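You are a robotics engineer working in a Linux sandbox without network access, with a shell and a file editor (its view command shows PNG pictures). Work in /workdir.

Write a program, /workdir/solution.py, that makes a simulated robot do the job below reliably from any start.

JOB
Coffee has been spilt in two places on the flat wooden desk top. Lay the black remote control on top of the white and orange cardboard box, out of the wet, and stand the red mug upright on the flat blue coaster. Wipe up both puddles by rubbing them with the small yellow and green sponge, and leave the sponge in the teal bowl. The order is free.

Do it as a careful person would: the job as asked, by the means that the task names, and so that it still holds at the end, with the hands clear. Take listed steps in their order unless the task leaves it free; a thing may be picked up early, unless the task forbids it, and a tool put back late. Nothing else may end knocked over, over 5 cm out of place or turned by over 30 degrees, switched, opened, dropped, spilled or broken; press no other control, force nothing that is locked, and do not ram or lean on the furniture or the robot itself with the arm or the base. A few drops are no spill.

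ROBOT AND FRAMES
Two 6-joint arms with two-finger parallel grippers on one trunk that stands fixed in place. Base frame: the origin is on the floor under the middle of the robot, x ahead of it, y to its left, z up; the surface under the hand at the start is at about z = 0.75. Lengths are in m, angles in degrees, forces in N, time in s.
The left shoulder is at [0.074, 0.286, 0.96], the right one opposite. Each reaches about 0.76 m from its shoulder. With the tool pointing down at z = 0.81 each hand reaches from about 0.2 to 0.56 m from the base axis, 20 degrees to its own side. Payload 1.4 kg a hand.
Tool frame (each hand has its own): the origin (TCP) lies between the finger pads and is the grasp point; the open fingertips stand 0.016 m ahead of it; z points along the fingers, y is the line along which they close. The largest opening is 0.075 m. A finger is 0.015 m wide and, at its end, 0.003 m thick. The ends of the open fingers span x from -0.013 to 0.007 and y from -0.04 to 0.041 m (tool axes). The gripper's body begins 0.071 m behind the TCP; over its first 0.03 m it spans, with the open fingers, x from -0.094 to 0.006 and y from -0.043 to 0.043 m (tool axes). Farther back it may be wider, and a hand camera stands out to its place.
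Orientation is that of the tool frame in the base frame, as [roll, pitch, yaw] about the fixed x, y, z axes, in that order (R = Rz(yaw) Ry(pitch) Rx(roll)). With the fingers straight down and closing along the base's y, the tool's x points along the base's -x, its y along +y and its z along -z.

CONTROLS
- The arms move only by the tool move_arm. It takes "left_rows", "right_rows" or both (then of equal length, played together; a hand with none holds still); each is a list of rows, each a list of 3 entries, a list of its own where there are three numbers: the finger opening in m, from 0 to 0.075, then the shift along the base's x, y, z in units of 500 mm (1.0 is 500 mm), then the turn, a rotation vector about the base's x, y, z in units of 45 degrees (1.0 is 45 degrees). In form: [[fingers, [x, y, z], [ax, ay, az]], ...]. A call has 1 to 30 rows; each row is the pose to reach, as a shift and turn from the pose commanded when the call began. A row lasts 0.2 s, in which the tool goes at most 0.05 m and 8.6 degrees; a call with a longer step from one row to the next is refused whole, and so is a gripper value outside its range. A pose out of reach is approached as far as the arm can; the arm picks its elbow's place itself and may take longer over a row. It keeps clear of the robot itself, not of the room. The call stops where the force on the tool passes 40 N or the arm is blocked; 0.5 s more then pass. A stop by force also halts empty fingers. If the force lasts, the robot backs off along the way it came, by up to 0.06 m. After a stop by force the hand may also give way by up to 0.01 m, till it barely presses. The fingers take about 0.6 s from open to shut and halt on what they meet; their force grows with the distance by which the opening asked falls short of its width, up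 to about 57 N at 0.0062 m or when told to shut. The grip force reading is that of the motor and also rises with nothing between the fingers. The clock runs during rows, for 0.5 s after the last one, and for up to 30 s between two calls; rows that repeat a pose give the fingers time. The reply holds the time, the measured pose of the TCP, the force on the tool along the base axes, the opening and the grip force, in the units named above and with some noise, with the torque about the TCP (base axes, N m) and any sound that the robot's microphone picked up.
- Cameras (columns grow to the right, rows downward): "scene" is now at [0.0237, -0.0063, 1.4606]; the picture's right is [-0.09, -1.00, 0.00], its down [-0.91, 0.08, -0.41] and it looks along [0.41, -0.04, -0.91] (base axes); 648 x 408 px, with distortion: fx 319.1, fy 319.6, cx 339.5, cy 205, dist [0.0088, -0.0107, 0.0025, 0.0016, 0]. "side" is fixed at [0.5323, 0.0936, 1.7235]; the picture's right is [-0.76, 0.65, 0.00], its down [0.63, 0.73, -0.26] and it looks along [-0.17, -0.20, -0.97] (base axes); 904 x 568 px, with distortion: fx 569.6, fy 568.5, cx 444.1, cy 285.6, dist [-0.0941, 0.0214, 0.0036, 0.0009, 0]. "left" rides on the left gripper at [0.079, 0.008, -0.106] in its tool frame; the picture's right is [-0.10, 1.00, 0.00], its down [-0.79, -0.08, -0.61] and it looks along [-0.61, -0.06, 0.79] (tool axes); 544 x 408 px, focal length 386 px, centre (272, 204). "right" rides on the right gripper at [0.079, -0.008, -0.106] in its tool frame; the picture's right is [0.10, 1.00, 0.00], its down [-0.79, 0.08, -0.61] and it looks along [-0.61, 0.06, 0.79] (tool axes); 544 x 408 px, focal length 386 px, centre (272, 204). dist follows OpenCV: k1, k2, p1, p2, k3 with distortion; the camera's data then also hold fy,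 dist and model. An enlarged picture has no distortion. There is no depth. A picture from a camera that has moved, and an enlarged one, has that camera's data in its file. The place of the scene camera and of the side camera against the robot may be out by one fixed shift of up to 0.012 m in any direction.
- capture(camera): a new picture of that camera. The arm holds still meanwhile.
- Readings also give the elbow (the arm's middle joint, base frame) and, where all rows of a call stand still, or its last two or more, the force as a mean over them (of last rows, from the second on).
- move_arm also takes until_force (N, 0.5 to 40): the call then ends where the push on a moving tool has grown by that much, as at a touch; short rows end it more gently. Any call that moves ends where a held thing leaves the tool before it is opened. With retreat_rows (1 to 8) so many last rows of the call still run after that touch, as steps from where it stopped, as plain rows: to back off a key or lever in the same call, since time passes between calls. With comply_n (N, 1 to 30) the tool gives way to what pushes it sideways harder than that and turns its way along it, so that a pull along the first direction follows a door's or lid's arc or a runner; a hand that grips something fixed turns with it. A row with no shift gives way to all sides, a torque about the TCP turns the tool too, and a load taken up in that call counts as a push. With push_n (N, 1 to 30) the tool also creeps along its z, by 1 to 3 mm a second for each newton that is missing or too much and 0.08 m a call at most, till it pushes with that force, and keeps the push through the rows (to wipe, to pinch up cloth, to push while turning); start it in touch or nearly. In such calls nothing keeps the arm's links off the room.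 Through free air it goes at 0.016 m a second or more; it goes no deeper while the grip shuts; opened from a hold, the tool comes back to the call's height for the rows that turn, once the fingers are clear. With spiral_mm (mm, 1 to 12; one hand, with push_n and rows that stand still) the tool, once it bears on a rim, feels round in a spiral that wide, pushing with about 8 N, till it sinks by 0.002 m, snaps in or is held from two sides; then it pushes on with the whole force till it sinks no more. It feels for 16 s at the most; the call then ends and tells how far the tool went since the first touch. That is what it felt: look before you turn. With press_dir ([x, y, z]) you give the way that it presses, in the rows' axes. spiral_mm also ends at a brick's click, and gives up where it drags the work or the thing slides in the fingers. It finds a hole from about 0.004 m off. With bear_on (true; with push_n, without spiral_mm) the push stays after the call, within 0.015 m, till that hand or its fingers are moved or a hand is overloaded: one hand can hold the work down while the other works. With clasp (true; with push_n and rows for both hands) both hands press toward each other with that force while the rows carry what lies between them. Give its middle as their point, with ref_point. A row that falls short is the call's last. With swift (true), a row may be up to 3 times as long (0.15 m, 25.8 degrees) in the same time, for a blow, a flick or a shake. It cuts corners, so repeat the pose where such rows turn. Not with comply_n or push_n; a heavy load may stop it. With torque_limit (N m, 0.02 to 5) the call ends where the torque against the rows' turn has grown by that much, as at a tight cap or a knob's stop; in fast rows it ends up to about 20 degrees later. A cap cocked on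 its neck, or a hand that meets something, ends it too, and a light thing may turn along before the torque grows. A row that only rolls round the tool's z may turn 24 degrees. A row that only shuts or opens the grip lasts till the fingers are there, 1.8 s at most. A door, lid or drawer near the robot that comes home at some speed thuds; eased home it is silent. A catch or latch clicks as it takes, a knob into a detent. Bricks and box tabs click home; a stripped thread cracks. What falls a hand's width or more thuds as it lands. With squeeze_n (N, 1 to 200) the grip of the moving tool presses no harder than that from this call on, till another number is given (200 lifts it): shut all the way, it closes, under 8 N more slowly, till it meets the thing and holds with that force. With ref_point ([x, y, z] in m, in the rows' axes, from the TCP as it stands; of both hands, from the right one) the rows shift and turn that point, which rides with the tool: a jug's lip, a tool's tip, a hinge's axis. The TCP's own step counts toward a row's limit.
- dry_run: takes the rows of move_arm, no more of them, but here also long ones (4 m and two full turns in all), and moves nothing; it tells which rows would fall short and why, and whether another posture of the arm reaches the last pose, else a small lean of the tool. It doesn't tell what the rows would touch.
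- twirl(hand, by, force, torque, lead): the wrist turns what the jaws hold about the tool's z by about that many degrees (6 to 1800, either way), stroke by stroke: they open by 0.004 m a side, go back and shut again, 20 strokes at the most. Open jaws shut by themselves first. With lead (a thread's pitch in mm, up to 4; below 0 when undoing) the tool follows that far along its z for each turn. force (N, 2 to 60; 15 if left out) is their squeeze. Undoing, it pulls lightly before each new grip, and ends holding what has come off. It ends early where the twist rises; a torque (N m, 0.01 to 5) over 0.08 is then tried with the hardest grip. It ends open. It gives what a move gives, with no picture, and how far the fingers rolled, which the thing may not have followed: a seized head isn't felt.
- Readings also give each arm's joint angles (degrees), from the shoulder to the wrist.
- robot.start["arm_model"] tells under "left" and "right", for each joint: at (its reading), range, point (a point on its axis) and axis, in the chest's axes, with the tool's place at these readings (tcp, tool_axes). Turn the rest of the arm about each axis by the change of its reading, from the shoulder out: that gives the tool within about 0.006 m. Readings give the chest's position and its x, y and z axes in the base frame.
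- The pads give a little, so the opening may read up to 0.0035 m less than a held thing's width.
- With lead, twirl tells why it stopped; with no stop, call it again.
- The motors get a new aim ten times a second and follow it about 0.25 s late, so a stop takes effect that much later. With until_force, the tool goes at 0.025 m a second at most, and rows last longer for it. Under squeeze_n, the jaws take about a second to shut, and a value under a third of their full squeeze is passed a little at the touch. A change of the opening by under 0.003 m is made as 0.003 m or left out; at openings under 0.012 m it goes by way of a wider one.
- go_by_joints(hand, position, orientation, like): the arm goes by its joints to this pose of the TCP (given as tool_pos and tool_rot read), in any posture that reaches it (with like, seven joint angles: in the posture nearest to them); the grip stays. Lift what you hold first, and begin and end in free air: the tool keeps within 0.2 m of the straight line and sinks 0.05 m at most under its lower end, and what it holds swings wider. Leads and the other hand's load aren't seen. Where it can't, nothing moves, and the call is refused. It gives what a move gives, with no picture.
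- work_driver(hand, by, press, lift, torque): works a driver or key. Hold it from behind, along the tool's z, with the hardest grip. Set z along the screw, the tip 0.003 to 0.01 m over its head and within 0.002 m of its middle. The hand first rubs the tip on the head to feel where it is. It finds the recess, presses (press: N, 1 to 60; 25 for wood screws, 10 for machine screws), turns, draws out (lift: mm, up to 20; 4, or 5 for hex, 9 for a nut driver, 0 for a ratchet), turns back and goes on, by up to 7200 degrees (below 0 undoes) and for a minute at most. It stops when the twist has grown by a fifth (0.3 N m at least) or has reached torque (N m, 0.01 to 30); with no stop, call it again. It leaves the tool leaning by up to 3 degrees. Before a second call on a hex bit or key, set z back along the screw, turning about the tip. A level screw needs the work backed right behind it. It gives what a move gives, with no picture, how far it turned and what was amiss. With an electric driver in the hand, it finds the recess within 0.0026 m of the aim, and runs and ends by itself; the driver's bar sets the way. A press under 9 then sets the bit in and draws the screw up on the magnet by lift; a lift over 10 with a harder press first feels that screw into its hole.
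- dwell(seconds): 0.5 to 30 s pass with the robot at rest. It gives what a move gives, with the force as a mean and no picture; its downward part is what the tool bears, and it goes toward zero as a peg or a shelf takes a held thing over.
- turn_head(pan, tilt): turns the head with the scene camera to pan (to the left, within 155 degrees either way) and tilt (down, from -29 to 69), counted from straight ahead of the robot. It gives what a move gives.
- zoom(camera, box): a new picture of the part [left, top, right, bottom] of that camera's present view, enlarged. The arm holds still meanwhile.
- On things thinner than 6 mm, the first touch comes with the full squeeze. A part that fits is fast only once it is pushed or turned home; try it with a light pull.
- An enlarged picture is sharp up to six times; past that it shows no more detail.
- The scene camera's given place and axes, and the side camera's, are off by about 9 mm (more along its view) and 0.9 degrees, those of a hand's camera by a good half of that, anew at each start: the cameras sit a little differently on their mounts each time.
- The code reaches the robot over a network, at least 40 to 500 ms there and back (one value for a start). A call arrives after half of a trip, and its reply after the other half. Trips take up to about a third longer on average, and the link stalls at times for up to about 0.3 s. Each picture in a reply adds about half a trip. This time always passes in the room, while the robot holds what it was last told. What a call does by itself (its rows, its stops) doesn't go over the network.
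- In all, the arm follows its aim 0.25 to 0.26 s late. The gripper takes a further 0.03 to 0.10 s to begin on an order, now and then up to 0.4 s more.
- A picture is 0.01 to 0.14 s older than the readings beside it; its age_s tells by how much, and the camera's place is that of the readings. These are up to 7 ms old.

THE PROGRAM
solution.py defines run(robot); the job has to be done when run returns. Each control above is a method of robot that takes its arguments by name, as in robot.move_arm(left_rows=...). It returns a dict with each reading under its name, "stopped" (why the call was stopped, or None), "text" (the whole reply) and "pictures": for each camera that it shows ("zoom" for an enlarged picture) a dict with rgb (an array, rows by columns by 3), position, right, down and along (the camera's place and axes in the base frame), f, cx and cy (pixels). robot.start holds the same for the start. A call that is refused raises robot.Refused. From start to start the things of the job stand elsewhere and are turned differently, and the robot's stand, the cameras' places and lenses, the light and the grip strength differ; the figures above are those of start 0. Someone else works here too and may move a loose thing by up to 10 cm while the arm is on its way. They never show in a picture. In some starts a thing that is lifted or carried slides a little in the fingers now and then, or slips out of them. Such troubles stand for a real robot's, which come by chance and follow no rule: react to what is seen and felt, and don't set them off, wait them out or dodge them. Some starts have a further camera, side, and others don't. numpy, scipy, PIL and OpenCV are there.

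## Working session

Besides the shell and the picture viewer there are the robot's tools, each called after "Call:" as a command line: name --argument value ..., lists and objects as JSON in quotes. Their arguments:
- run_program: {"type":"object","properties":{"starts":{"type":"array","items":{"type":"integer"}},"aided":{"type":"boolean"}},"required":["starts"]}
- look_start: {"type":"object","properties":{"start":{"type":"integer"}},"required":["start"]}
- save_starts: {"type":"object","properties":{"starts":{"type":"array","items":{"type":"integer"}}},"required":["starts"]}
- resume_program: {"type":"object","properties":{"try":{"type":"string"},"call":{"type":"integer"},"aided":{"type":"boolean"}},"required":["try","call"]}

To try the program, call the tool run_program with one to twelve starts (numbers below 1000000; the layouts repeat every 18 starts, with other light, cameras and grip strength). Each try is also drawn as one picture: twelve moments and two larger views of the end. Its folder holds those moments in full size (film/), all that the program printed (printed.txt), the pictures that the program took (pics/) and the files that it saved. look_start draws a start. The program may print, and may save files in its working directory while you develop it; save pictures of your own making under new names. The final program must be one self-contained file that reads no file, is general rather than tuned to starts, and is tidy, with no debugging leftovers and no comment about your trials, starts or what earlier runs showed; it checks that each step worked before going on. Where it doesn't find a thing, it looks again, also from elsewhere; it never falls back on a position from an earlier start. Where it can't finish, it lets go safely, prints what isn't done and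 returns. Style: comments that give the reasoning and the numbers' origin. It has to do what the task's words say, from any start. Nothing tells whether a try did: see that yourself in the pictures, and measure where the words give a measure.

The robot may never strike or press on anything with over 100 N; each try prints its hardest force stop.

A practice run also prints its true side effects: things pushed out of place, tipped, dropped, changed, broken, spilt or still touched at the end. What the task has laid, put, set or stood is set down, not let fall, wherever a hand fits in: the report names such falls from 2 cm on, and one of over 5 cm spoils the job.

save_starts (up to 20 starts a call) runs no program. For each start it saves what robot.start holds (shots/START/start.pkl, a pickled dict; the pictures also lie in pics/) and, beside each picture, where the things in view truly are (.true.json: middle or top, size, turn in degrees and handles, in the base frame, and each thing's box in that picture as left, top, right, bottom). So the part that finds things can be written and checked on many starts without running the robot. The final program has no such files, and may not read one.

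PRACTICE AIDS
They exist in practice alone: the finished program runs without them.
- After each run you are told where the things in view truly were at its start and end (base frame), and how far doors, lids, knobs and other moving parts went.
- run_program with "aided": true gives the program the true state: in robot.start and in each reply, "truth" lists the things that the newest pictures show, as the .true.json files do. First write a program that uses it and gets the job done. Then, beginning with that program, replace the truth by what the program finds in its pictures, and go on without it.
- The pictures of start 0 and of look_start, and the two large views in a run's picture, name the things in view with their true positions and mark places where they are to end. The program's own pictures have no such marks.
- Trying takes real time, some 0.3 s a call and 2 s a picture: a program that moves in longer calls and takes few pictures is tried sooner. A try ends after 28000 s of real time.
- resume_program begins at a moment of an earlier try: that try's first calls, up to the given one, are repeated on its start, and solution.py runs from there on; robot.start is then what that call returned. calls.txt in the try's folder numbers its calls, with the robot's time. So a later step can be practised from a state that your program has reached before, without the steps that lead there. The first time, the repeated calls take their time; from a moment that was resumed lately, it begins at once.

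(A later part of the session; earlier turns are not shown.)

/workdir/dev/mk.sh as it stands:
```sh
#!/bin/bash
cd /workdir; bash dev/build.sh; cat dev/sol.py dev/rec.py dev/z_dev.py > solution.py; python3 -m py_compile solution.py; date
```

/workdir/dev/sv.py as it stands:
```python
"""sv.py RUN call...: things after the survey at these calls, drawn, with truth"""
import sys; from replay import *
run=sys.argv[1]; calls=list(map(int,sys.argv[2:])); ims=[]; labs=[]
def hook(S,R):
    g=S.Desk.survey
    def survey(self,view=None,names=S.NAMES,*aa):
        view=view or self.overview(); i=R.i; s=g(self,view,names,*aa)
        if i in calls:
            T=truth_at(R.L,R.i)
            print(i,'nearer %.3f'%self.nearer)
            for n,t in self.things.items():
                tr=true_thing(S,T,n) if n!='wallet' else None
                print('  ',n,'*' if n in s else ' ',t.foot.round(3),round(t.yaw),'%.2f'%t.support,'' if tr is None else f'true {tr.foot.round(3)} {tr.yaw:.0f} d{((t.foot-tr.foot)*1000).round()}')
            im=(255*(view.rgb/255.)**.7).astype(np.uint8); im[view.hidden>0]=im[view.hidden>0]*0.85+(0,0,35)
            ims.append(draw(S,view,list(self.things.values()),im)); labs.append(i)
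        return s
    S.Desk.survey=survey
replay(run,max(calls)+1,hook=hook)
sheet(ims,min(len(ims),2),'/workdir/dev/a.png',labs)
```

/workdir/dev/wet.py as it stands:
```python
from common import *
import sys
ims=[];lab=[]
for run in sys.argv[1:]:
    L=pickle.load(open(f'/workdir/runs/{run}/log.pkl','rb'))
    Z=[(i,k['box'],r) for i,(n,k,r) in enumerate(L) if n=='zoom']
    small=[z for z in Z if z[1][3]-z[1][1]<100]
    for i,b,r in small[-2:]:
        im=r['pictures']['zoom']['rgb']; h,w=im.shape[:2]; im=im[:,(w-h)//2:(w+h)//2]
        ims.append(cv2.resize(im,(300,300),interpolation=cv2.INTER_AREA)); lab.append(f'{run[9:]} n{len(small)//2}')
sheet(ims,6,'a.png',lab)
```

```bash
cd /workdir; python3 dev/sv.py 024_start306 108 | cut -c1-200; python3 - <<'EOF'
import sys; sys.path.insert(0,'/workdir/dev')
from PIL import Image
im=Image.open('/workdir/dev/a.png'); print(im.size)
EOF
```

```text
108 nearer -0.013
   sponge * [ 0.355 -0.275  0.75 ] 38 0.99 true [ 0.354 -0.278  0.75 ] -141 d[1. 3. 0.]
   box * [0.487 0.127 0.753] -91 0.82 true [0.48  0.12  0.753] -90 d[7. 7. 0.]
   wallet * [ 0.67  -0.136  0.75 ] 53 0.86 
   coaster * [0.636 0.11  0.753] 36 0.90 true [0.625 0.105 0.753] 37 d[11.  5.  0.]
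   bowl * [ 0.509 -0.325  0.75 ] 0 0.91 true [ 0.508 -0.328  0.75 ] -167 d[1. 3. 0.]
   mug * [0.637 0.109 0.767] -180 0.82 true [0.625 0.105 0.767] 12 d[11.  4.  0.]
   remote * [0.526 0.018 0.75 ] 1 0.77 true [0.48  0.133 0.813] -87 d[  46. -115.  -63.]
While laying the remote on the box: there is no way to take the remote where it has to go.
While laying the remote on the box: there is no way to take the remote where it has to go.
(648, 411)
```

View /workdir/dev/a.png

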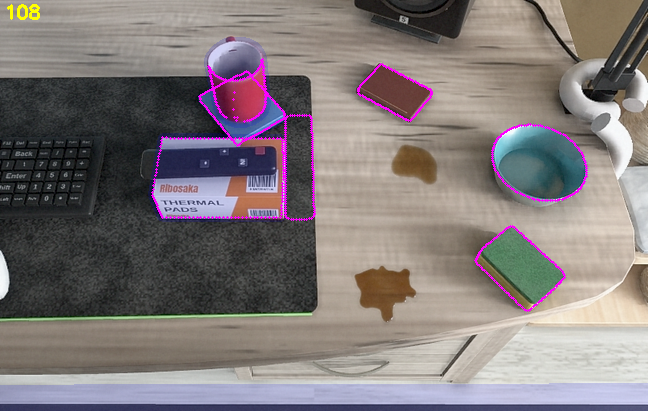

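```bash
cd /workdir; cp -r src src_v17; bash dev/mk.sh; cp dev/sol.py /tmp/sol_v17.py; (nohup python3 dev/t22.py 024_start300 024_start303 024_start305 024_start308 024_start310 024_start311 024_start313 024_start314 024_start317 019_start201 019_start204 019_start205 019_start208 019_start209 019_start211 > /tmp/t22b.txt 2>&1 &); python3 dev/wet.py 024_start306 024_start308 024_start310 024_start311 024_start300 024_start303 024_start304 024_start309 024_start313 024_start317 024_start314 024_start305 2>&1 | tail -15
```

```text
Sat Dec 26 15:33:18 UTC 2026
```

Call:
run_program --starts '[396,399,417,412,403,398,410,397,402,408,409,406]' --aided true

```text
start 396: the program ran to its end; ended at 635 s after 341 calls; force stops 0; side effects: red mug tipped; picture: runs/025_start396/film.png
truly, at the start (base frame, m): remote control middle [0.49, -0.05, 0.76], turned -90.0 degrees; thermal box middle [0.48, 0.12, 0.783], turned -90.0 degrees; mug middle [0.349, 0.097, 0.8], turned -83.0 degrees; printed coaster middle [0.625, 0.105, 0.76], turned 37.0 degrees; sponge middle [0.354, -0.278, 0.766]; food bowl middle [0.508, -0.328, 0.771], turned -167.0 degrees; remote control dimmer key middle [0.485, -0.059, 0.771], slid to -0.0 (shut 0.0, open 0.002); remote control brighter key middle [0.51, -0.041, 0.771], slid to -0.0 (shut 0.0, open 0.002); remote control input key middle [0.535, -0.059, 0.771], slid to -0.0 (shut 0.0, open 0.002); remote control power key middle [0.558, -0.041, 0.771], slid to -0.0 (shut 0.0, open 0.002); black keyboard mute key middle [0.45, 0.322, 0.774], slid to -0.0 (shut 0.0, open 0.004); lower boom arm middle [0.65, -0.456, 1.029], turned to -0.0 degrees (shut -25.0, open 20.0); black keyboard number pad enter key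 middle [0.469, 0.322, 0.774], slid to -0.0 (shut 0.0, open 0.004); black keyboard number pad dot key middle [0.45, 0.341, 0.774], slid to -0.0 (shut 0.0, open 0.004); upper boom arm middle [0.648, -0.168, 1.251], turned to -0.0 degrees (shut -20.0, open 45.0); black keyboard calc key middle [0.488, 0.323, 0.774], slid to -0.0 (shut 0.0, open 0.004)
truly, at the end (base frame, m): remote control middle [0.504, 0.137, 0.823], turned -9.0 degrees; thermal box middle [0.502, 0.138, 0.783], turned -79.0 degrees; mug middle [0.456, 0.002, 0.783], turned 10.0 degrees; printed coaster middle [0.627, 0.106, 0.76], turned 36.0 degrees; sponge middle [0.508, -0.327, 0.776]; food bowl middle [0.508, -0.328, 0.771], turned -167.0 degrees; gamepad right stick middle [0.352, 0.448, 0.799], turned to -0.0 degrees (shut -20.0, open 20.0); gamepad left stick middle [0.343, 0.491, 0.799], turned to -0.0 degrees (shut -20.0, open 20.0); gamepad pause key middle [0.374, 0.475, 0.791], slid to -0.0 (shut 0.0, open 0.002); gamepad middle [0.341, 0.469, 0.773], turned -78.0 degrees; gamepad cross key middle [0.36, 0.518, 0.791], slid to -0.0 (shut 0.0, open 0.002); black keyboard right ctrl key middle [0.447, 0.436, 0.774], slid to -0.0 (shut 0.0, open 0.004); black keyboard fn key middle [0.447, 0.455, 0.774], slid to -0.0 (shut 0.0, open 0.004); black keyboard left key middle [0.448, 0.417, 0.774], slid to -0.0 (shut 0.0, open 0.004); black keyboard right alt key middle [0.446, 0.474, 0.774], slid to -0.0 (shut 0.0, open 0.004); black keyboard down key middle [0.448, 0.398, 0.774], slid to -0.0 (shut 0.0, open 0.004)
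truly, parts that move: remote control dimmer key slides from 0 (shut) to 2 (open) mm: -0 at the start, -0 to -0 on the way, -0 at the end; remote control brighter key slides from 0 (shut) to 2 (open) mm: -0 at the start, -0 to -0 on the way, -0 at the end; remote control input key slides from 0 (shut) to 2 (open) mm: -0 at the start, -0 to -0 on the way, -0 at the end; remote control power key slides from 0 (shut) to 2 (open) mm: -0 at the start, -0 to -0 on the way, -0 at the end; black keyboard mute key slides from 0 (shut) to 4 (open) mm: -0 at the start, -0 to -0 on the way, -0 at the end; lower boom arm turns from -25 (shut) to 20 (open) degrees: -0 at the start, -0 to -0 on the way, -0 at the end; black keyboard number pad enter key slides from 0 (shut) to 4 (open) mm: -0 at the start, -0 to -0 on the way, -0 at the end; black keyboard number pad dot key slides from 0 (shut) to 4 (open) mm: -0 at the start, -0 to -0 on the way, -0 at the end
  STOP 45.1 stopped in row 6 (left hand): the held thing left the tool; the comman
While standing the mug on the coaster: the left arm was stopped: stopped in row 6 (left hand): the held thing left the tool; the commanded pose is now the measured one.
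While standing the mug on the coaster: the left hand doesn't find the mug.
While standing the mug on the coaster: something has been moved.
While standing the mug on the coaster: the left hand doesn't find the mug.
While laying the remote on the box: something has been moved.
While standing the mug on the coaster: the left hand doesn't find the mug.
While standing the mug on the coaster: something has been moved.
While laying the remote on the box: the left hand has met something on its way down.
  STOP 415.4 stopped in row 2 (right hand): the held thing left the tool; the comma
While standing the mug on the coaster: the left hand doesn't find the mug.
While standing the mug on the coaster: the left hand doesn't find the mug.
Not done: standing the mug on the coaster.

start 399: the program ran to its end; ended at 296 s after 207 calls; force stops 0; side effects: none; picture: runs/025_start399/film.png
truly, at the start (base frame, m): remote control middle [0.49, 0.05, 0.76], turned -90.0 degrees; thermal box middle [0.482, 0.183, 0.783], turned 86.0 degrees; mug middle [0.352, 0.247, 0.8], turned -56.0 degrees; printed coaster middle [0.61, 0.15, 0.76], turned -176.0 degrees; sponge middle [0.361, -0.19, 0.766]; food bowl middle [0.505, -0.214, 0.771], turned 7.0 degrees; remote control dimmer key middle [0.485, 0.041, 0.771], slid to -0.0 (shut 0.0, open 0.002); remote control brighter key middle [0.51, 0.059, 0.771], slid to -0.0 (shut 0.0, open 0.002); remote control input key middle [0.535, 0.041, 0.771], slid to -0.0 (shut 0.0, open 0.002); remote control power key middle [0.558, 0.059, 0.771], slid to -0.0 (shut 0.0, open 0.002); black keyboard mute key middle [0.45, 0.422, 0.774], slid to -0.0 (shut 0.0, open 0.004); black keyboard number pad enter key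 middle [0.469, 0.422, 0.774], slid to -0.0 (shut 0.0, open 0.004); black keyboard number pad dot key middle [0.45, 0.441, 0.774], slid to -0.0 (shut 0.0, open 0.004); black keyboard calc key middle [0.488, 0.423, 0.774], slid to -0.0 (shut 0.0, open 0.004); black keyboard number pad three key middle [0.469, 0.441, 0.774], slid to -0.0 (shut 0.0, open 0.004); black keyboard plus key middle [0.507, 0.423, 0.774], slid to -0.0 (shut 0.0, open 0.004)
truly, at the end (base frame, m): remote control middle [0.487, 0.17, 0.823], turned -10.0 degrees; thermal box middle [0.482, 0.183, 0.783], turned 86.0 degrees; mug middle [0.624, 0.157, 0.814], turned 15.0 degrees; printed coaster middle [0.61, 0.15, 0.76], turned -176.0 degrees; sponge middle [0.506, -0.213, 0.774]; food bowl middle [0.506, -0.214, 0.771], turned 7.0 degrees; gamepad right stick middle [0.352, 0.548, 0.799], turned to -0.0 degrees (shut -20.0, open 20.0); gamepad two key middle [0.375, 0.524, 0.79], slid to -0.0 (shut 0.0, open 0.002); gamepad one key middle [0.38, 0.539, 0.79], slid to -0.0 (shut 0.0, open 0.002); gamepad left stick middle [0.343, 0.591, 0.799], turned to -0.0 degrees (shut -20.0, open 20.0); gamepad pause key middle [0.374, 0.575, 0.791], slid to -0.0 (shut 0.0, open 0.002); gamepad middle [0.341, 0.569, 0.773], turned -78.0 degrees; gamepad cross key middle [0.36, 0.618, 0.791], slid to -0.0 (shut 0.0, open 0.002); black keyboard number pad dot key middle [0.45, 0.441, 0.774], slid to -0.0 (shut 0.0, open 0.004); black keyboard number pad zero key middle [0.449, 0.46, 0.774], slid to -0.0 (shut 0.0, open 0.004); black keyboard mute key middle [0.45, 0.422, 0.774], slid to -0.0 (shut 0.0, open 0.004)
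truly, parts that move: remote control dimmer key slides from 0 (shut) to 2 (open) mm: -0 at the start, -0 to -0 on the way, -0 at the end; remote control brighter key slides from 0 (shut) to 2 (open) mm: -0 at the start, -0 to -0 on the way, -0 at the end; remote control input key slides from 0 (shut) to 2 (open) mm: -0 at the start, -0 to -0 on the way, -0 at the end; remote control power key slides from 0 (shut) to 2 (open) mm: -0 at the start, -0 to -0 on the way, -0 at the end; black keyboard mute key slides from 0 (shut) to 4 (open) mm: -0 at the start, -0 to -0 on the way, -0 at the end; black keyboard number pad enter key slides from 0 (shut) to 4 (open) mm: -0 at the start, -0 to -0 on the way, -0 at the end; black keyboard number pad dot key slides from 0 (shut) to 4 (open) mm: -0 at the start, -0 to -0 on the way, -0 at the end; black keyboard calc key slides from 0 (shut) to 4 (open) mm: -0 at the start, -0 to -0 on the way, -0 at the end
  STOP 142.5 stopped in row 2 (right hand): the held thing left the tool; the comma
All is done.

start 417: the program ran to its end; ended at 347 s after 243 calls; force stops 0; side effects: none; picture: runs/025_start417/film.png
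truly, at the start (base frame, m): remote control middle [0.49, 0.05, 0.76], turned -90.0 degrees; thermal box middle [0.482, 0.183, 0.783], turned 86.0 degrees; mug middle [0.352, 0.247, 0.8], turned -56.0 degrees; printed coaster middle [0.61, 0.15, 0.76], turned -176.0 degrees; sponge middle [0.361, -0.19, 0.766]; food bowl middle [0.505, -0.214, 0.771], turned 7.0 degrees; remote control dimmer key middle [0.485, 0.041, 0.771], slid to -0.0 (shut 0.0, open 0.002); remote control brighter key middle [0.51, 0.059, 0.771], slid to -0.0 (shut 0.0, open 0.002); remote control input key middle [0.535, 0.041, 0.771], slid to -0.0 (shut 0.0, open 0.002); remote control power key middle [0.558, 0.059, 0.771], slid to -0.0 (shut 0.0, open 0.002); black keyboard mute key middle [0.45, 0.422, 0.774], slid to -0.0 (shut 0.0, open 0.004); black keyboard number pad enter key middle [0.469, 0.422, 0.774], slid to -0.0 (shut 0.0, open 0.004); black keyboard number pad dot key middle [0.45, 0.441, 0.774], slid to -0.0 (shut 0.0, open 0.004); black keyboard calc key middle [0.488, 0.423, 0.774], slid to -0.0 (shut 0.0, open 0.004); black keyboard number pad three key middle [0.469, 0.441, 0.774], slid to -0.0 (shut 0.0, open 0.004); black keyboard number pad zero key middle [0.449, 0.46, 0.774], slid to -0.0 (shut 0.0, open 0.004)
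truly, at the end (base frame, m): remote control middle [0.48, 0.191, 0.823], turned -13.0 degrees; thermal box middle [0.481, 0.184, 0.783], turned 86.0 degrees; mug middle [0.627, 0.158, 0.814], turned 23.0 degrees; printed coaster middle [0.61, 0.15, 0.76], turned -176.0 degrees; sponge middle [0.507, -0.212, 0.776]; food bowl middle [0.507, -0.213, 0.771], turned 7.0 degrees; gamepad right stick middle [0.352, 0.548, 0.799], turned to -0.0 degrees (shut -20.0, open 20.0); gamepad two key middle [0.375, 0.524, 0.79], slid to -0.0 (shut 0.0, open 0.002); gamepad left stick middle [0.343, 0.591, 0.799], turned to -0.0 degrees (shut -20.0, open 20.0); gamepad one key middle [0.38, 0.539, 0.79], slid to -0.0 (shut 0.0, open 0.002); gamepad pause key middle [0.374, 0.575, 0.791], slid to -0.0 (shut 0.0, open 0.002); gamepad middle [0.341, 0.569, 0.773], turned -78.0 degrees; gamepad cross key middle [0.36, 0.618, 0.791], slid to -0.0 (shut 0.0, open 0.002); black keyboard number pad dot key middle [0.45, 0.441, 0.774], slid to -0.0 (shut 0.0, open 0.004); black keyboard number pad zero key middle [0.449, 0.46, 0.774], slid to -0.0 (shut 0.0, open 0.004); black keyboard mute key middle [0.45, 0.422, 0.774], slid to -0.0 (shut 0.0, open 0.004)
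truly, parts that move: remote control dimmer key slides from 0 (shut) to 2 (open) mm: -0 at the start, -0 to -0 on the way, -0 at the end; remote control brighter key slides from 0 (shut) to 2 (open) mm: -0 at the start, -0 to -0 on the way, -0 at the end; remote control input key slides from 0 (shut) to 2 (open) mm: -0 at the start, -0 to -0 on the way, -0 at the end; remote control power key slides from 0 (shut) to 2 (open) mm: -0 at the start, -0 to -0 on the way, -0 at the end; black keyboard mute key slides from 0 (shut) to 4 (open) mm: -0 at the start, -0 to -0 on the way, -0 at the end; black keyboard number pad enter key slides from 0 (shut) to 4 (open) mm: -0 at the start, -0 to -0 on the way, -0 at the end; black keyboard number pad dot key slides from 0 (shut) to 4 (open) mm: -0 at the start, -0 to -0 on the way, -0 at the end; black keyboard calc key slides from 0 (shut) to 4 (open) mm: -0 at the start, -0 to -0 on the way, -0 at the end
While standing the mug on the coaster: the mug isn't under the fingers.
While laying the remote on the box: the left hand has met something on its way down.
  STOP 164.1 stopped in row 6 (left hand): the held thing left the tool; the comman
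While laying the remote on the box: the left arm was stopped: stopped in row 6 (left hand): the held thing left the tool; the commanded pose is now the measured one.
  STOP 235.2 stopped in row 2 (right hand): the held thing left the tool; the comma
All is done.

start 412: the program ran to its end; ended at 253 s after 205 calls; force stops 0; side effects: none; picture: runs/025_start412/film.png
truly, at the start (base frame, m): remote control middle [0.54, 0.05, 0.76], turned -90.0 degrees; thermal box middle [0.5, 0.289, 0.783], turned -139.0 degrees; mug middle [0.471, 0.139, 0.8], turned 3.0 degrees; printed coaster middle [0.691, 0.217, 0.76], turned -52.0 degrees; sponge middle [0.398, -0.099, 0.766]; food bowl middle [0.449, -0.271, 0.771], turned 84.0 degrees; remote control dimmer key middle [0.535, 0.041, 0.771], slid to -0.0 (shut 0.0, open 0.002); remote control brighter key middle [0.56, 0.059, 0.771], slid to -0.0 (shut 0.0, open 0.002); remote control input key middle [0.585, 0.041, 0.771], slid to -0.0 (shut 0.0, open 0.002); remote control power key middle [0.608, 0.059, 0.771], slid to -0.0 (shut 0.0, open 0.002); black keyboard mute key middle [0.5, 0.422, 0.774], slid to -0.0 (shut 0.0, open 0.004); black keyboard number pad enter key middle [0.519, 0.422, 0.774], slid to -0.0 (shut 0.0, open 0.004); black keyboard number pad dot key middle [0.499, 0.441, 0.774], slid to -0.0 (shut 0.0, open 0.004); black keyboard calc key middle [0.538, 0.423, 0.774], slid to -0.0 (shut 0.0, open 0.004); black keyboard number pad three key middle [0.518, 0.441, 0.774], slid to -0.0 (shut 0.0, open 0.004); black keyboard number pad zero key middle [0.499, 0.46, 0.774], slid to -0.0 (shut 0.0, open 0.004)
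truly, at the end (base frame, m): remote control middle [0.495, 0.281, 0.823], turned -50.0 degrees; thermal box middle [0.5, 0.289, 0.783], turned -139.0 degrees; mug middle [0.707, 0.212, 0.814], turned -18.0 degrees; printed coaster middle [0.691, 0.217, 0.76], turned -52.0 degrees; sponge middle [0.451, -0.273, 0.778]; food bowl middle [0.45, -0.271, 0.771], turned 84.0 degrees; gamepad right stick middle [0.402, 0.548, 0.799], turned to -0.0 degrees (shut -20.0, open 20.0); gamepad left stick middle [0.392, 0.591, 0.799], turned to -0.0 degrees (shut -20.0, open 20.0); gamepad middle [0.391, 0.569, 0.773], turned -78.0 degrees; gamepad pause key middle [0.423, 0.575, 0.791], slid to -0.0 (shut 0.0, open 0.002); gamepad cross key middle [0.41, 0.618, 0.791], slid to -0.0 (shut 0.0, open 0.002); remote control brighter key middle [0.505, 0.301, 0.834], slid to -0.0 (shut 0.0, open 0.002); black keyboard number pad dot key middle [0.5, 0.441, 0.774], slid to -0.0 (shut 0.0, open 0.004); black keyboard mute key middle [0.5, 0.422, 0.774], slid to -0.0 (shut 0.0, open 0.004); black keyboard number pad zero key middle [0.499, 0.46, 0.774], slid to -0.0 (shut 0.0, open 0.004); remote control dimmer key middle [0.497, 0.271, 0.834], slid to -0.0 (shut 0.0, open 0.002)
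truly, parts that move: remote control dimmer key slides from 0 (shut) to 2 (open) mm: -0 at the start, -0 to -0 on the way, -0 at the end; remote control brighter key slides from 0 (shut) to 2 (open) mm: -0 at the start, -0 to -0 on the way, -0 at the end; remote control input key slides from 0 (shut) to 2 (open) mm: -0 at the start, -0 to -0 on the way, -0 at the end; remote control power key slides from 0 (shut) to 2 (open) mm: -0 at the start, -0 to -0 on the way, -0 at the end; black keyboard mute key slides from 0 (shut) to 4 (open) mm: -0 at the start, -0 to -0 on the way, -0 at the end; black keyboard number pad enter key slides from 0 (shut) to 4 (open) mm: -0 at the start, -0 to -0 on the way, -0 at the end; black keyboard number pad dot key slides from 0 (shut) to 4 (open) mm: -0 at the start, -0 to -0 on the way, -0 at the end; black keyboard calc key slides from 0 (shut) to 4 (open) mm: -0 at the start, -0 to -0 on the way, -0 at the end
  STOP 148.4 stopped in row 2 (right hand): the held thing left the tool; the comma
All is done.

start 403: the program ran to its end; ended at 296 s after 194 calls; force stops 0; side effects: none; picture: runs/025_start403/film.png
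truly, at the start (base frame, m): remote control middle [0.455, -0.005, 0.76], turned -83.0 degrees; thermal box middle [0.43, 0.17, 0.783], turned -90.0 degrees; mug middle [0.326, 0.126, 0.8], turned 87.0 degrees; printed coaster middle [0.574, 0.204, 0.76], turned 116.0 degrees; sponge middle [0.288, -0.182, 0.766]; food bowl middle [0.482, -0.246, 0.771], turned 88.0 degrees; remote control dimmer key middle [0.451, -0.015, 0.771], slid to -0.0 (shut 0.0, open 0.002); remote control brighter key middle [0.474, 0.006, 0.771], slid to -0.0 (shut 0.0, open 0.002); remote control input key middle [0.501, -0.009, 0.771], slid to -0.0 (shut 0.0, open 0.002); remote control power key middle [0.521, 0.012, 0.771], slid to -0.0 (shut 0.0, open 0.002); black keyboard mute key middle [0.4, 0.372, 0.774], slid to -0.0 (shut 0.0, open 0.004); black keyboard number pad enter key middle [0.419, 0.372, 0.774], slid to -0.0 (shut 0.0, open 0.004); black keyboard calc key middle [0.438, 0.373, 0.774], slid to -0.0 (shut 0.0, open 0.004); black keyboard number pad dot key middle [0.4, 0.391, 0.774], slid to -0.0 (shut 0.0, open 0.004); black keyboard plus key middle [0.457, 0.373, 0.774], slid to -0.0 (shut 0.0, open 0.004); black keyboard number pad three key middle [0.419, 0.391, 0.774], slid to -0.0 (shut 0.0, open 0.004)
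truly, at the end (base frame, m): remote control middle [0.435, 0.177, 0.823], turned 179.0 degrees; thermal box middle [0.43, 0.17, 0.783], turned -90.0 degrees; mug middle [0.587, 0.215, 0.814], turned 52.0 degrees; printed coaster middle [0.574, 0.204, 0.76], turned 116.0 degrees; sponge middle [0.482, -0.246, 0.779]; food bowl middle [0.482, -0.246, 0.771], turned 88.0 degrees; gamepad right stick middle [0.302, 0.498, 0.799], turned to -0.0 degrees (shut -20.0, open 20.0); gamepad left stick middle [0.293, 0.541, 0.799], turned to -0.0 degrees (shut -20.0, open 20.0); gamepad pause key middle [0.324, 0.525, 0.791], slid to -0.0 (shut 0.0, open 0.002); gamepad middle [0.291, 0.519, 0.773], turned -78.0 degrees; gamepad cross key middle [0.31, 0.568, 0.791], slid to -0.0 (shut 0.0, open 0.002); black keyboard right key middle [0.399, 0.429, 0.774], slid to -0.0 (shut 0.0, open 0.004); black keyboard number pad zero key middle [0.399, 0.41, 0.774], slid to -0.0 (shut 0.0, open 0.004); black keyboard down key middle [0.398, 0.448, 0.774], slid to -0.0 (shut 0.0, open 0.004); black keyboard number pad dot key middle [0.4, 0.391, 0.774], slid to -0.0 (shut 0.0, open 0.004); black keyboard left key middle [0.398, 0.467, 0.774], slid to -0.0 (shut 0.0, open 0.004)
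truly, parts that move: remote control dimmer key slides from 0 (shut) to 2 (open) mm: -0 at the start, -0 to -0 on the way, -0 at the end; remote control brighter key slides from 0 (shut) to 2 (open) mm: -0 at the start, -0 to -0 on the way, -0 at the end; remote control input key slides from 0 (shut) to 2 (open) mm: -0 at the start, -0 to -0 on the way, -0 at the end; remote control power key slides from 0 (shut) to 2 (open) mm: -0 at the start, -0 to -0 on the way, -0 at the end; black keyboard mute key slides from 0 (shut) to 4 (open) mm: -0 at the start, -0 to -0 on the way, -0 at the end; black keyboard number pad enter key slides from 0 (shut) to 4 (open) mm: -0 at the start, -0 to -0 on the way, -0 at the end; black keyboard calc key slides from 0 (shut) to 4 (open) mm: -0 at the start, -0 to -0 on the way, -0 at the end; black keyboard number pad dot key slides from 0 (shut) to 4 (open) mm: -0 at the start, -0 to -0 on the way, -0 at the end
All is done.

start 398: the program ran to its end; ended at 308 s after 234 calls; force stops 0; side effects: none; picture: runs/025_start398/film.png
truly, at the start (base frame, m): remote control middle [0.49, 0.0, 0.76], turned -90.0 degrees; thermal box middle [0.472, 0.179, 0.783], turned -83.0 degrees; mug middle [0.334, 0.122, 0.8], turned -166.0 degrees; printed coaster middle [0.624, 0.186, 0.76], turned -41.0 degrees; sponge middle [0.318, -0.17, 0.766]; food bowl middle [0.461, -0.339, 0.771], turned -92.0 degrees; remote control dimmer key middle [0.485, -0.009, 0.771], slid to -0.0 (shut 0.0, open 0.002); remote control brighter key middle [0.51, 0.009, 0.771], slid to -0.0 (shut 0.0, open 0.002); remote control input key middle [0.535, -0.009, 0.771], slid to -0.0 (shut 0.0, open 0.002); remote control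 power key middle [0.558, 0.009, 0.771], slid to -0.0 (shut 0.0, open 0.002); black keyboard mute key middle [0.45, 0.372, 0.774], slid to -0.0 (shut 0.0, open 0.004); black keyboard number pad enter key middle [0.469, 0.372, 0.774], slid to -0.0 (shut 0.0, open 0.004); black keyboard number pad dot key middle [0.45, 0.391, 0.774], slid to -0.0 (shut 0.0, open 0.004); lower boom arm middle [0.65, -0.406, 1.029], turned to -0.0 degrees (shut -25.0, open 20.0); upper boom arm middle [0.648, -0.118, 1.251], turned to -0.0 degrees (shut -20.0, open 45.0); black keyboard calc key middle [0.488, 0.373, 0.774], slid to -0.0 (shut 0.0, open 0.004)
truly, at the end (base frame, m): remote control middle [0.483, 0.201, 0.823], turned -172.0 degrees; thermal box middle [0.472, 0.179, 0.783], turned -83.0 degrees; mug middle [0.632, 0.172, 0.814], turned -81.0 degrees; printed coaster middle [0.624, 0.186, 0.76], turned -41.0 degrees; sponge middle [0.462, -0.339, 0.775]; food bowl middle [0.461, -0.339, 0.771], turned -92.0 degrees; gamepad right stick middle [0.352, 0.498, 0.799], turned to -0.0 degrees (shut -20.0, open 20.0); gamepad left stick middle [0.343, 0.541, 0.799], turned to -0.0 degrees (shut -20.0, open 20.0); gamepad two key middle [0.375, 0.474, 0.79], slid to -0.0 (shut 0.0, open 0.002); gamepad pause key middle [0.374, 0.525, 0.791], slid to -0.0 (shut 0.0, open 0.002); gamepad middle [0.341, 0.519, 0.773], turned -78.0 degrees; gamepad cross key middle [0.36, 0.568, 0.791], slid to -0.0 (shut 0.0, open 0.002); black keyboard down key middle [0.448, 0.448, 0.774], slid to -0.0 (shut 0.0, open 0.004); black keyboard right key middle [0.449, 0.429, 0.774], slid to -0.0 (shut 0.0, open 0.004); black keyboard left key middle [0.448, 0.467, 0.774], slid to -0.0 (shut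 0.0, open 0.004); black keyboard number pad zero key middle [0.449, 0.41, 0.774], slid to -0.0 (shut 0.0, open 0.004)
truly, parts that move: remote control dimmer key slides from 0 (shut) to 2 (open) mm: -0 at the start, -0 to -0 on the way, -0 at the end; remote control brighter key slides from 0 (shut) to 2 (open) mm: -0 at the start, -0 to -0 on the way, -0 at the end; remote control input key slides from 0 (shut) to 2 (open) mm: -0 at the start, -0 to -0 on the way, -0 at the end; remote control power key slides from 0 (shut) to 2 (open) mm: -0 at the start, -0 to -0 on the way, -0 at the end; black keyboard mute key slides from 0 (shut) to 4 (open) mm: -0 at the start, -0 to -0 on the way, -0 at the end; black keyboard number pad enter key slides from 0 (shut) to 4 (open) mm: -0 at the start, -0 to -0 on the way, -0 at the end; black keyboard number pad dot key slides from 0 (shut) to 4 (open) mm: -0 at the start, -0 to -0 on the way, -0 at the end; lower boom arm turns from -25 (shut) to 20 (open) degrees: -0 at the start, -0 to -0 on the way, -0 at the end
  STOP 203.3 stopped in row 2 (right hand): the held thing left the tool; the comma
All is done.

start 410: the program ran to its end; ended at 268 s after 205 calls; force stops 0; side effects: none; picture: runs/025_start410/film.png
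truly, at the start (base frame, m): remote control middle [0.444, -0.056, 0.76], turned 91.0 degrees; thermal box middle [0.436, 0.194, 0.783], turned -91.0 degrees; mug middle [0.315, 0.145, 0.8], turned 77.0 degrees; printed coaster middle [0.569, 0.144, 0.76], turned 6.0 degrees; sponge middle [0.308, -0.219, 0.766]; food bowl middle [0.527, -0.308, 0.771], turned 105.0 degrees; remote control power key middle [0.376, -0.066, 0.771], slid to -0.0 (shut 0.0, open 0.002); remote control input key middle [0.399, -0.048, 0.771], slid to -0.0 (shut 0.0, open 0.002); remote control brighter key middle [0.424, -0.065, 0.771], slid to -0.0 (shut 0.0, open 0.002); remote control dimmer key middle [0.449, -0.047, 0.771], slid to -0.0 (shut 0.0, open 0.002); black keyboard mute key middle [0.4, 0.322, 0.774], slid to -0.0 (shut 0.0, open 0.004); black keyboard number pad enter key middle [0.419, 0.322, 0.774], slid to -0.0 (shut 0.0, open 0.004); black keyboard number pad dot key middle [0.4, 0.341, 0.774], slid to -0.0 (shut 0.0, open 0.004); black keyboard calc key middle [0.438, 0.323, 0.774], slid to -0.0 (shut 0.0, open 0.004); black keyboard number pad three key middle [0.419, 0.341, 0.774], slid to -0.0 (shut 0.0, open 0.004); leather wallet middle [0.613, -0.137, 0.757]
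truly, at the end (base frame, m): remote control middle [0.444, 0.2, 0.823], turned -1.0 degrees; thermal box middle [0.436, 0.194, 0.783], turned -91.0 degrees; mug middle [0.559, 0.128, 0.814], turned -133.0 degrees; printed coaster middle [0.569, 0.144, 0.76], turned 6.0 degrees; sponge middle [0.528, -0.31, 0.777]; food bowl middle [0.527, -0.308, 0.771], turned 105.0 degrees; gamepad right stick middle [0.302, 0.448, 0.799], turned to -0.0 degrees (shut -20.0, open 20.0); gamepad left stick middle [0.293, 0.491, 0.799], turned to -0.0 degrees (shut -20.0, open 20.0); gamepad two key middle [0.325, 0.424, 0.79], slid to -0.0 (shut 0.0, open 0.002); gamepad one key middle [0.33, 0.439, 0.79], slid to -0.0 (shut 0.0, open 0.002); gamepad pause key middle [0.324, 0.475, 0.791], slid to -0.0 (shut 0.0, open 0.002); gamepad middle [0.291, 0.469, 0.773], turned -78.0 degrees; gamepad cross key middle [0.31, 0.518, 0.791], slid to -0.0 (shut 0.0, open 0.002); black keyboard left key middle [0.398, 0.417, 0.774], slid to -0.0 (shut 0.0, open 0.004); black keyboard right ctrl key middle [0.397, 0.436, 0.774], slid to -0.0 (shut 0.0, open 0.004); black keyboard down key middle [0.398, 0.398, 0.774], slid to -0.0 (shut 0.0, open 0.004)
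truly, parts that move: remote control power key slides from 0 (shut) to 2 (open) mm: -0 at the start, -0 to -0 on the way, -0 at the end; remote control input key slides from 0 (shut) to 2 (open) mm: -0 at the start, -0 to -0 on the way, -0 at the end; remote control brighter key slides from 0 (shut) to 2 (open) mm: -0 at the start, -0 to -0 on the way, -0 at the end; remote control dimmer key slides from 0 (shut) to 2 (open) mm: -0 at the start, -0 to -0 on the way, -0 at the end; black keyboard mute key slides from 0 (shut) to 4 (open) mm: -0 at the start, -0 to -0 on the way, -0 at the end; black keyboard number pad enter key slides from 0 (shut) to 4 (open) mm: -0 at the start, -0 to -0 on the way, -0 at the end; black keyboard number pad dot key slides from 0 (shut) to 4 (open) mm: -0 at the start, -0 to -0 on the way, -0 at the end; black keyboard calc key slides from 0 (shut) to 4 (open) mm: -0 at the start, -0 to -0 on the way, -0 at the end
  STOP 159.0 stopped in row 4 (right hand): the held thing left the tool; the comma
  STOP 197.8 stopped in row 4 (right hand): the held thing left the tool; the comma
  STOP 226.4 stopped in row 4 (right hand): the held thing left the tool; the comma
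All is done.

start 397: the program ran to its end; ended at 260 s after 201 calls; force stops 0; side effects: none; picture: runs/025_start397/film.png
truly, at the start (base frame, m): remote control middle [0.44, -0.015, 0.76], turned -88.0 degrees; thermal box middle [0.459, 0.183, 0.783], turned -71.0 degrees; mug middle [0.312, 0.164, 0.8], turned -5.0 degrees; printed coaster middle [0.606, 0.127, 0.76], turned -2.0 degrees; sponge middle [0.287, -0.198, 0.766]; food bowl middle [0.503, -0.259, 0.771], turned -8.0 degrees; remote control dimmer key middle [0.435, -0.024, 0.771], slid to -0.0 (shut 0.0, open 0.002); remote control brighter key middle [0.46, -0.005, 0.771], slid to -0.0 (shut 0.0, open 0.002); remote control input key middle [0.485, -0.022, 0.771], slid to -0.0 (shut 0.0, open 0.002); remote control power key middle [0.508, -0.003, 0.771], slid to -0.0 (shut 0.0, open 0.002); black keyboard mute key middle [0.4, 0.372, 0.774], slid to -0.0 (shut 0.0, open 0.004); black keyboard number pad enter key middle [0.419, 0.372, 0.774], slid to -0.0 (shut 0.0, open 0.004); black keyboard calc key middle [0.438, 0.373, 0.774], slid to -0.0 (shut 0.0, open 0.004); black keyboard number pad dot key middle [0.399, 0.391, 0.774], slid to -0.0 (shut 0.0, open 0.004); black keyboard plus key middle [0.457, 0.373, 0.774], slid to -0.0 (shut 0.0, open 0.004); black keyboard number pad three key middle [0.418, 0.391, 0.774], slid to -0.0 (shut 0.0, open 0.004)
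truly, at the end (base frame, m): remote control middle [0.459, 0.195, 0.823], turned -161.0 degrees; thermal box middle [0.459, 0.183, 0.783], turned -71.0 degrees; mug middle [0.613, 0.142, 0.814], turned 75.0 degrees; printed coaster middle [0.606, 0.127, 0.76], turned -2.0 degrees; sponge middle [0.503, -0.257, 0.779]; food bowl middle [0.503, -0.259, 0.771], turned -8.0 degrees; gamepad right stick middle [0.302, 0.498, 0.799], turned to -0.0 degrees (shut -20.0, open 20.0); gamepad two key middle [0.325, 0.474, 0.79], slid to -0.0 (shut 0.0, open 0.002); gamepad left stick middle [0.292, 0.541, 0.799], turned to -0.0 degrees (shut -20.0, open 20.0); gamepad one key middle [0.33, 0.49, 0.79], slid to -0.0 (shut 0.0, open 0.002); gamepad pause key middle [0.323, 0.525, 0.791], slid to -0.0 (shut 0.0, open 0.002); gamepad middle [0.291, 0.519, 0.773], turned -78.0 degrees; gamepad cross key middle [0.31, 0.568, 0.791], slid to -0.0 (shut 0.0, open 0.002); black keyboard right key middle [0.399, 0.429, 0.774], slid to -0.0 (shut 0.0, open 0.004); black keyboard down key middle [0.398, 0.448, 0.774], slid to -0.0 (shut 0.0, open 0.004); black keyboard number pad zero key middle [0.399, 0.41, 0.774], slid to -0.0 (shut 0.0, open 0.004)
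truly, parts that move: remote control dimmer key slides from 0 (shut) to 2 (open) mm: -0 at the start, -0 to -0 on the way, -0 at the end; remote control brighter key slides from 0 (shut) to 2 (open) mm: -0 at the start, -0 to -0 on the way, -0 at the end; remote control input key slides from 0 (shut) to 2 (open) mm: -0 at the start, -0 to -0 on the way, -0 at the end; remote control power key slides from 0 (shut) to 2 (open) mm: -0 at the start, -0 to -0 on the way, -0 at the end; black keyboard mute key slides from 0 (shut) to 4 (open) mm: -0 at the start, -0 to -0 on the way, -0 at the end; black keyboard number pad enter key slides from 0 (shut) to 4 (open) mm: -0 at the start, -0 to -0 on the way, -0 at the end; black keyboard calc key slides from 0 (shut) to 4 (open) mm: -0 at the start, -0 to -0 on the way, -0 at the end; black keyboard number pad dot key slides from 0 (shut) to 4 (open) mm: -0 at the start, -0 to -0 on the way, -0 at the end
  STOP 156.6 stopped in row 2 (right hand): the held thing left the tool; the comma
All is done.

start 402: the program ran to its end; ended at 317 s after 223 calls; force stops 0; side effects: none; picture: runs/025_start402/film.png
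truly, at the start (base frame, m): remote control middle [0.515, -0.05, 0.76], turned 92.0 degrees; thermal box middle [0.48, 0.12, 0.783], turned -90.0 degrees; mug middle [0.335, 0.176, 0.8], turned 140.0 degrees; printed coaster middle [0.597, 0.146, 0.76], turned 81.0 degrees; sponge middle [0.34, -0.21, 0.766]; food bowl middle [0.481, -0.315, 0.771], turned 23.0 degrees; remote control power key middle [0.447, -0.062, 0.771], slid to -0.0 (shut 0.0, open 0.002); remote control input key middle [0.47, -0.043, 0.771], slid to -0.0 (shut 0.0, open 0.002); remote control brighter key middle [0.495, -0.06, 0.771], slid to -0.0 (shut 0.0, open 0.002); black keyboard mute key middle [0.45, 0.322, 0.774], slid to -0.0 (shut 0.0, open 0.004); remote control dimmer key middle [0.52, -0.041, 0.771], slid to -0.0 (shut 0.0, open 0.002); black keyboard number pad enter key middle [0.469, 0.322, 0.774], slid to -0.0 (shut 0.0, open 0.004); black keyboard number pad dot key middle [0.45, 0.341, 0.774], slid to -0.0 (shut 0.0, open 0.004); black keyboard calc key middle [0.488, 0.323, 0.774], slid to -0.0 (shut 0.0, open 0.004); black keyboard number pad three key middle [0.469, 0.341, 0.774], slid to -0.0 (shut 0.0, open 0.004); black keyboard number pad zero key middle [0.449, 0.36, 0.774], slid to -0.0 (shut 0.0, open 0.004)
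truly, at the end (base frame, m): remote control middle [0.488, 0.132, 0.823], turned -2.0 degrees; thermal box middle [0.48, 0.12, 0.783], turned -90.0 degrees; mug middle [0.596, 0.136, 0.814], turned -97.0 degrees; printed coaster middle [0.597, 0.146, 0.76], turned 81.0 degrees; sponge middle [0.482, -0.314, 0.775]; food bowl middle [0.481, -0.315, 0.771], turned 23.0 degrees; gamepad right stick middle [0.352, 0.448, 0.799], turned to -0.0 degrees (shut -20.0, open 20.0); gamepad left stick middle [0.343, 0.491, 0.799], turned to -0.0 degrees (shut -20.0, open 20.0); gamepad pause key middle [0.374, 0.475, 0.791], slid to -0.0 (shut 0.0, open 0.002); gamepad one key middle [0.38, 0.439, 0.79], slid to -0.0 (shut 0.0, open 0.002); gamepad middle [0.341, 0.469, 0.773], turned -78.0 degrees; gamepad cross key middle [0.36, 0.518, 0.791], slid to -0.0 (shut 0.0, open 0.002); black keyboard right ctrl key middle [0.447, 0.436, 0.774], slid to -0.0 (shut 0.0, open 0.004); black keyboard left key middle [0.448, 0.417, 0.774], slid to -0.0 (shut 0.0, open 0.004); black keyboard fn key middle [0.447, 0.455, 0.774], slid to -0.0 (shut 0.0, open 0.004); black keyboard down key middle [0.448, 0.398, 0.774], slid to -0.0 (shut 0.0, open 0.004)
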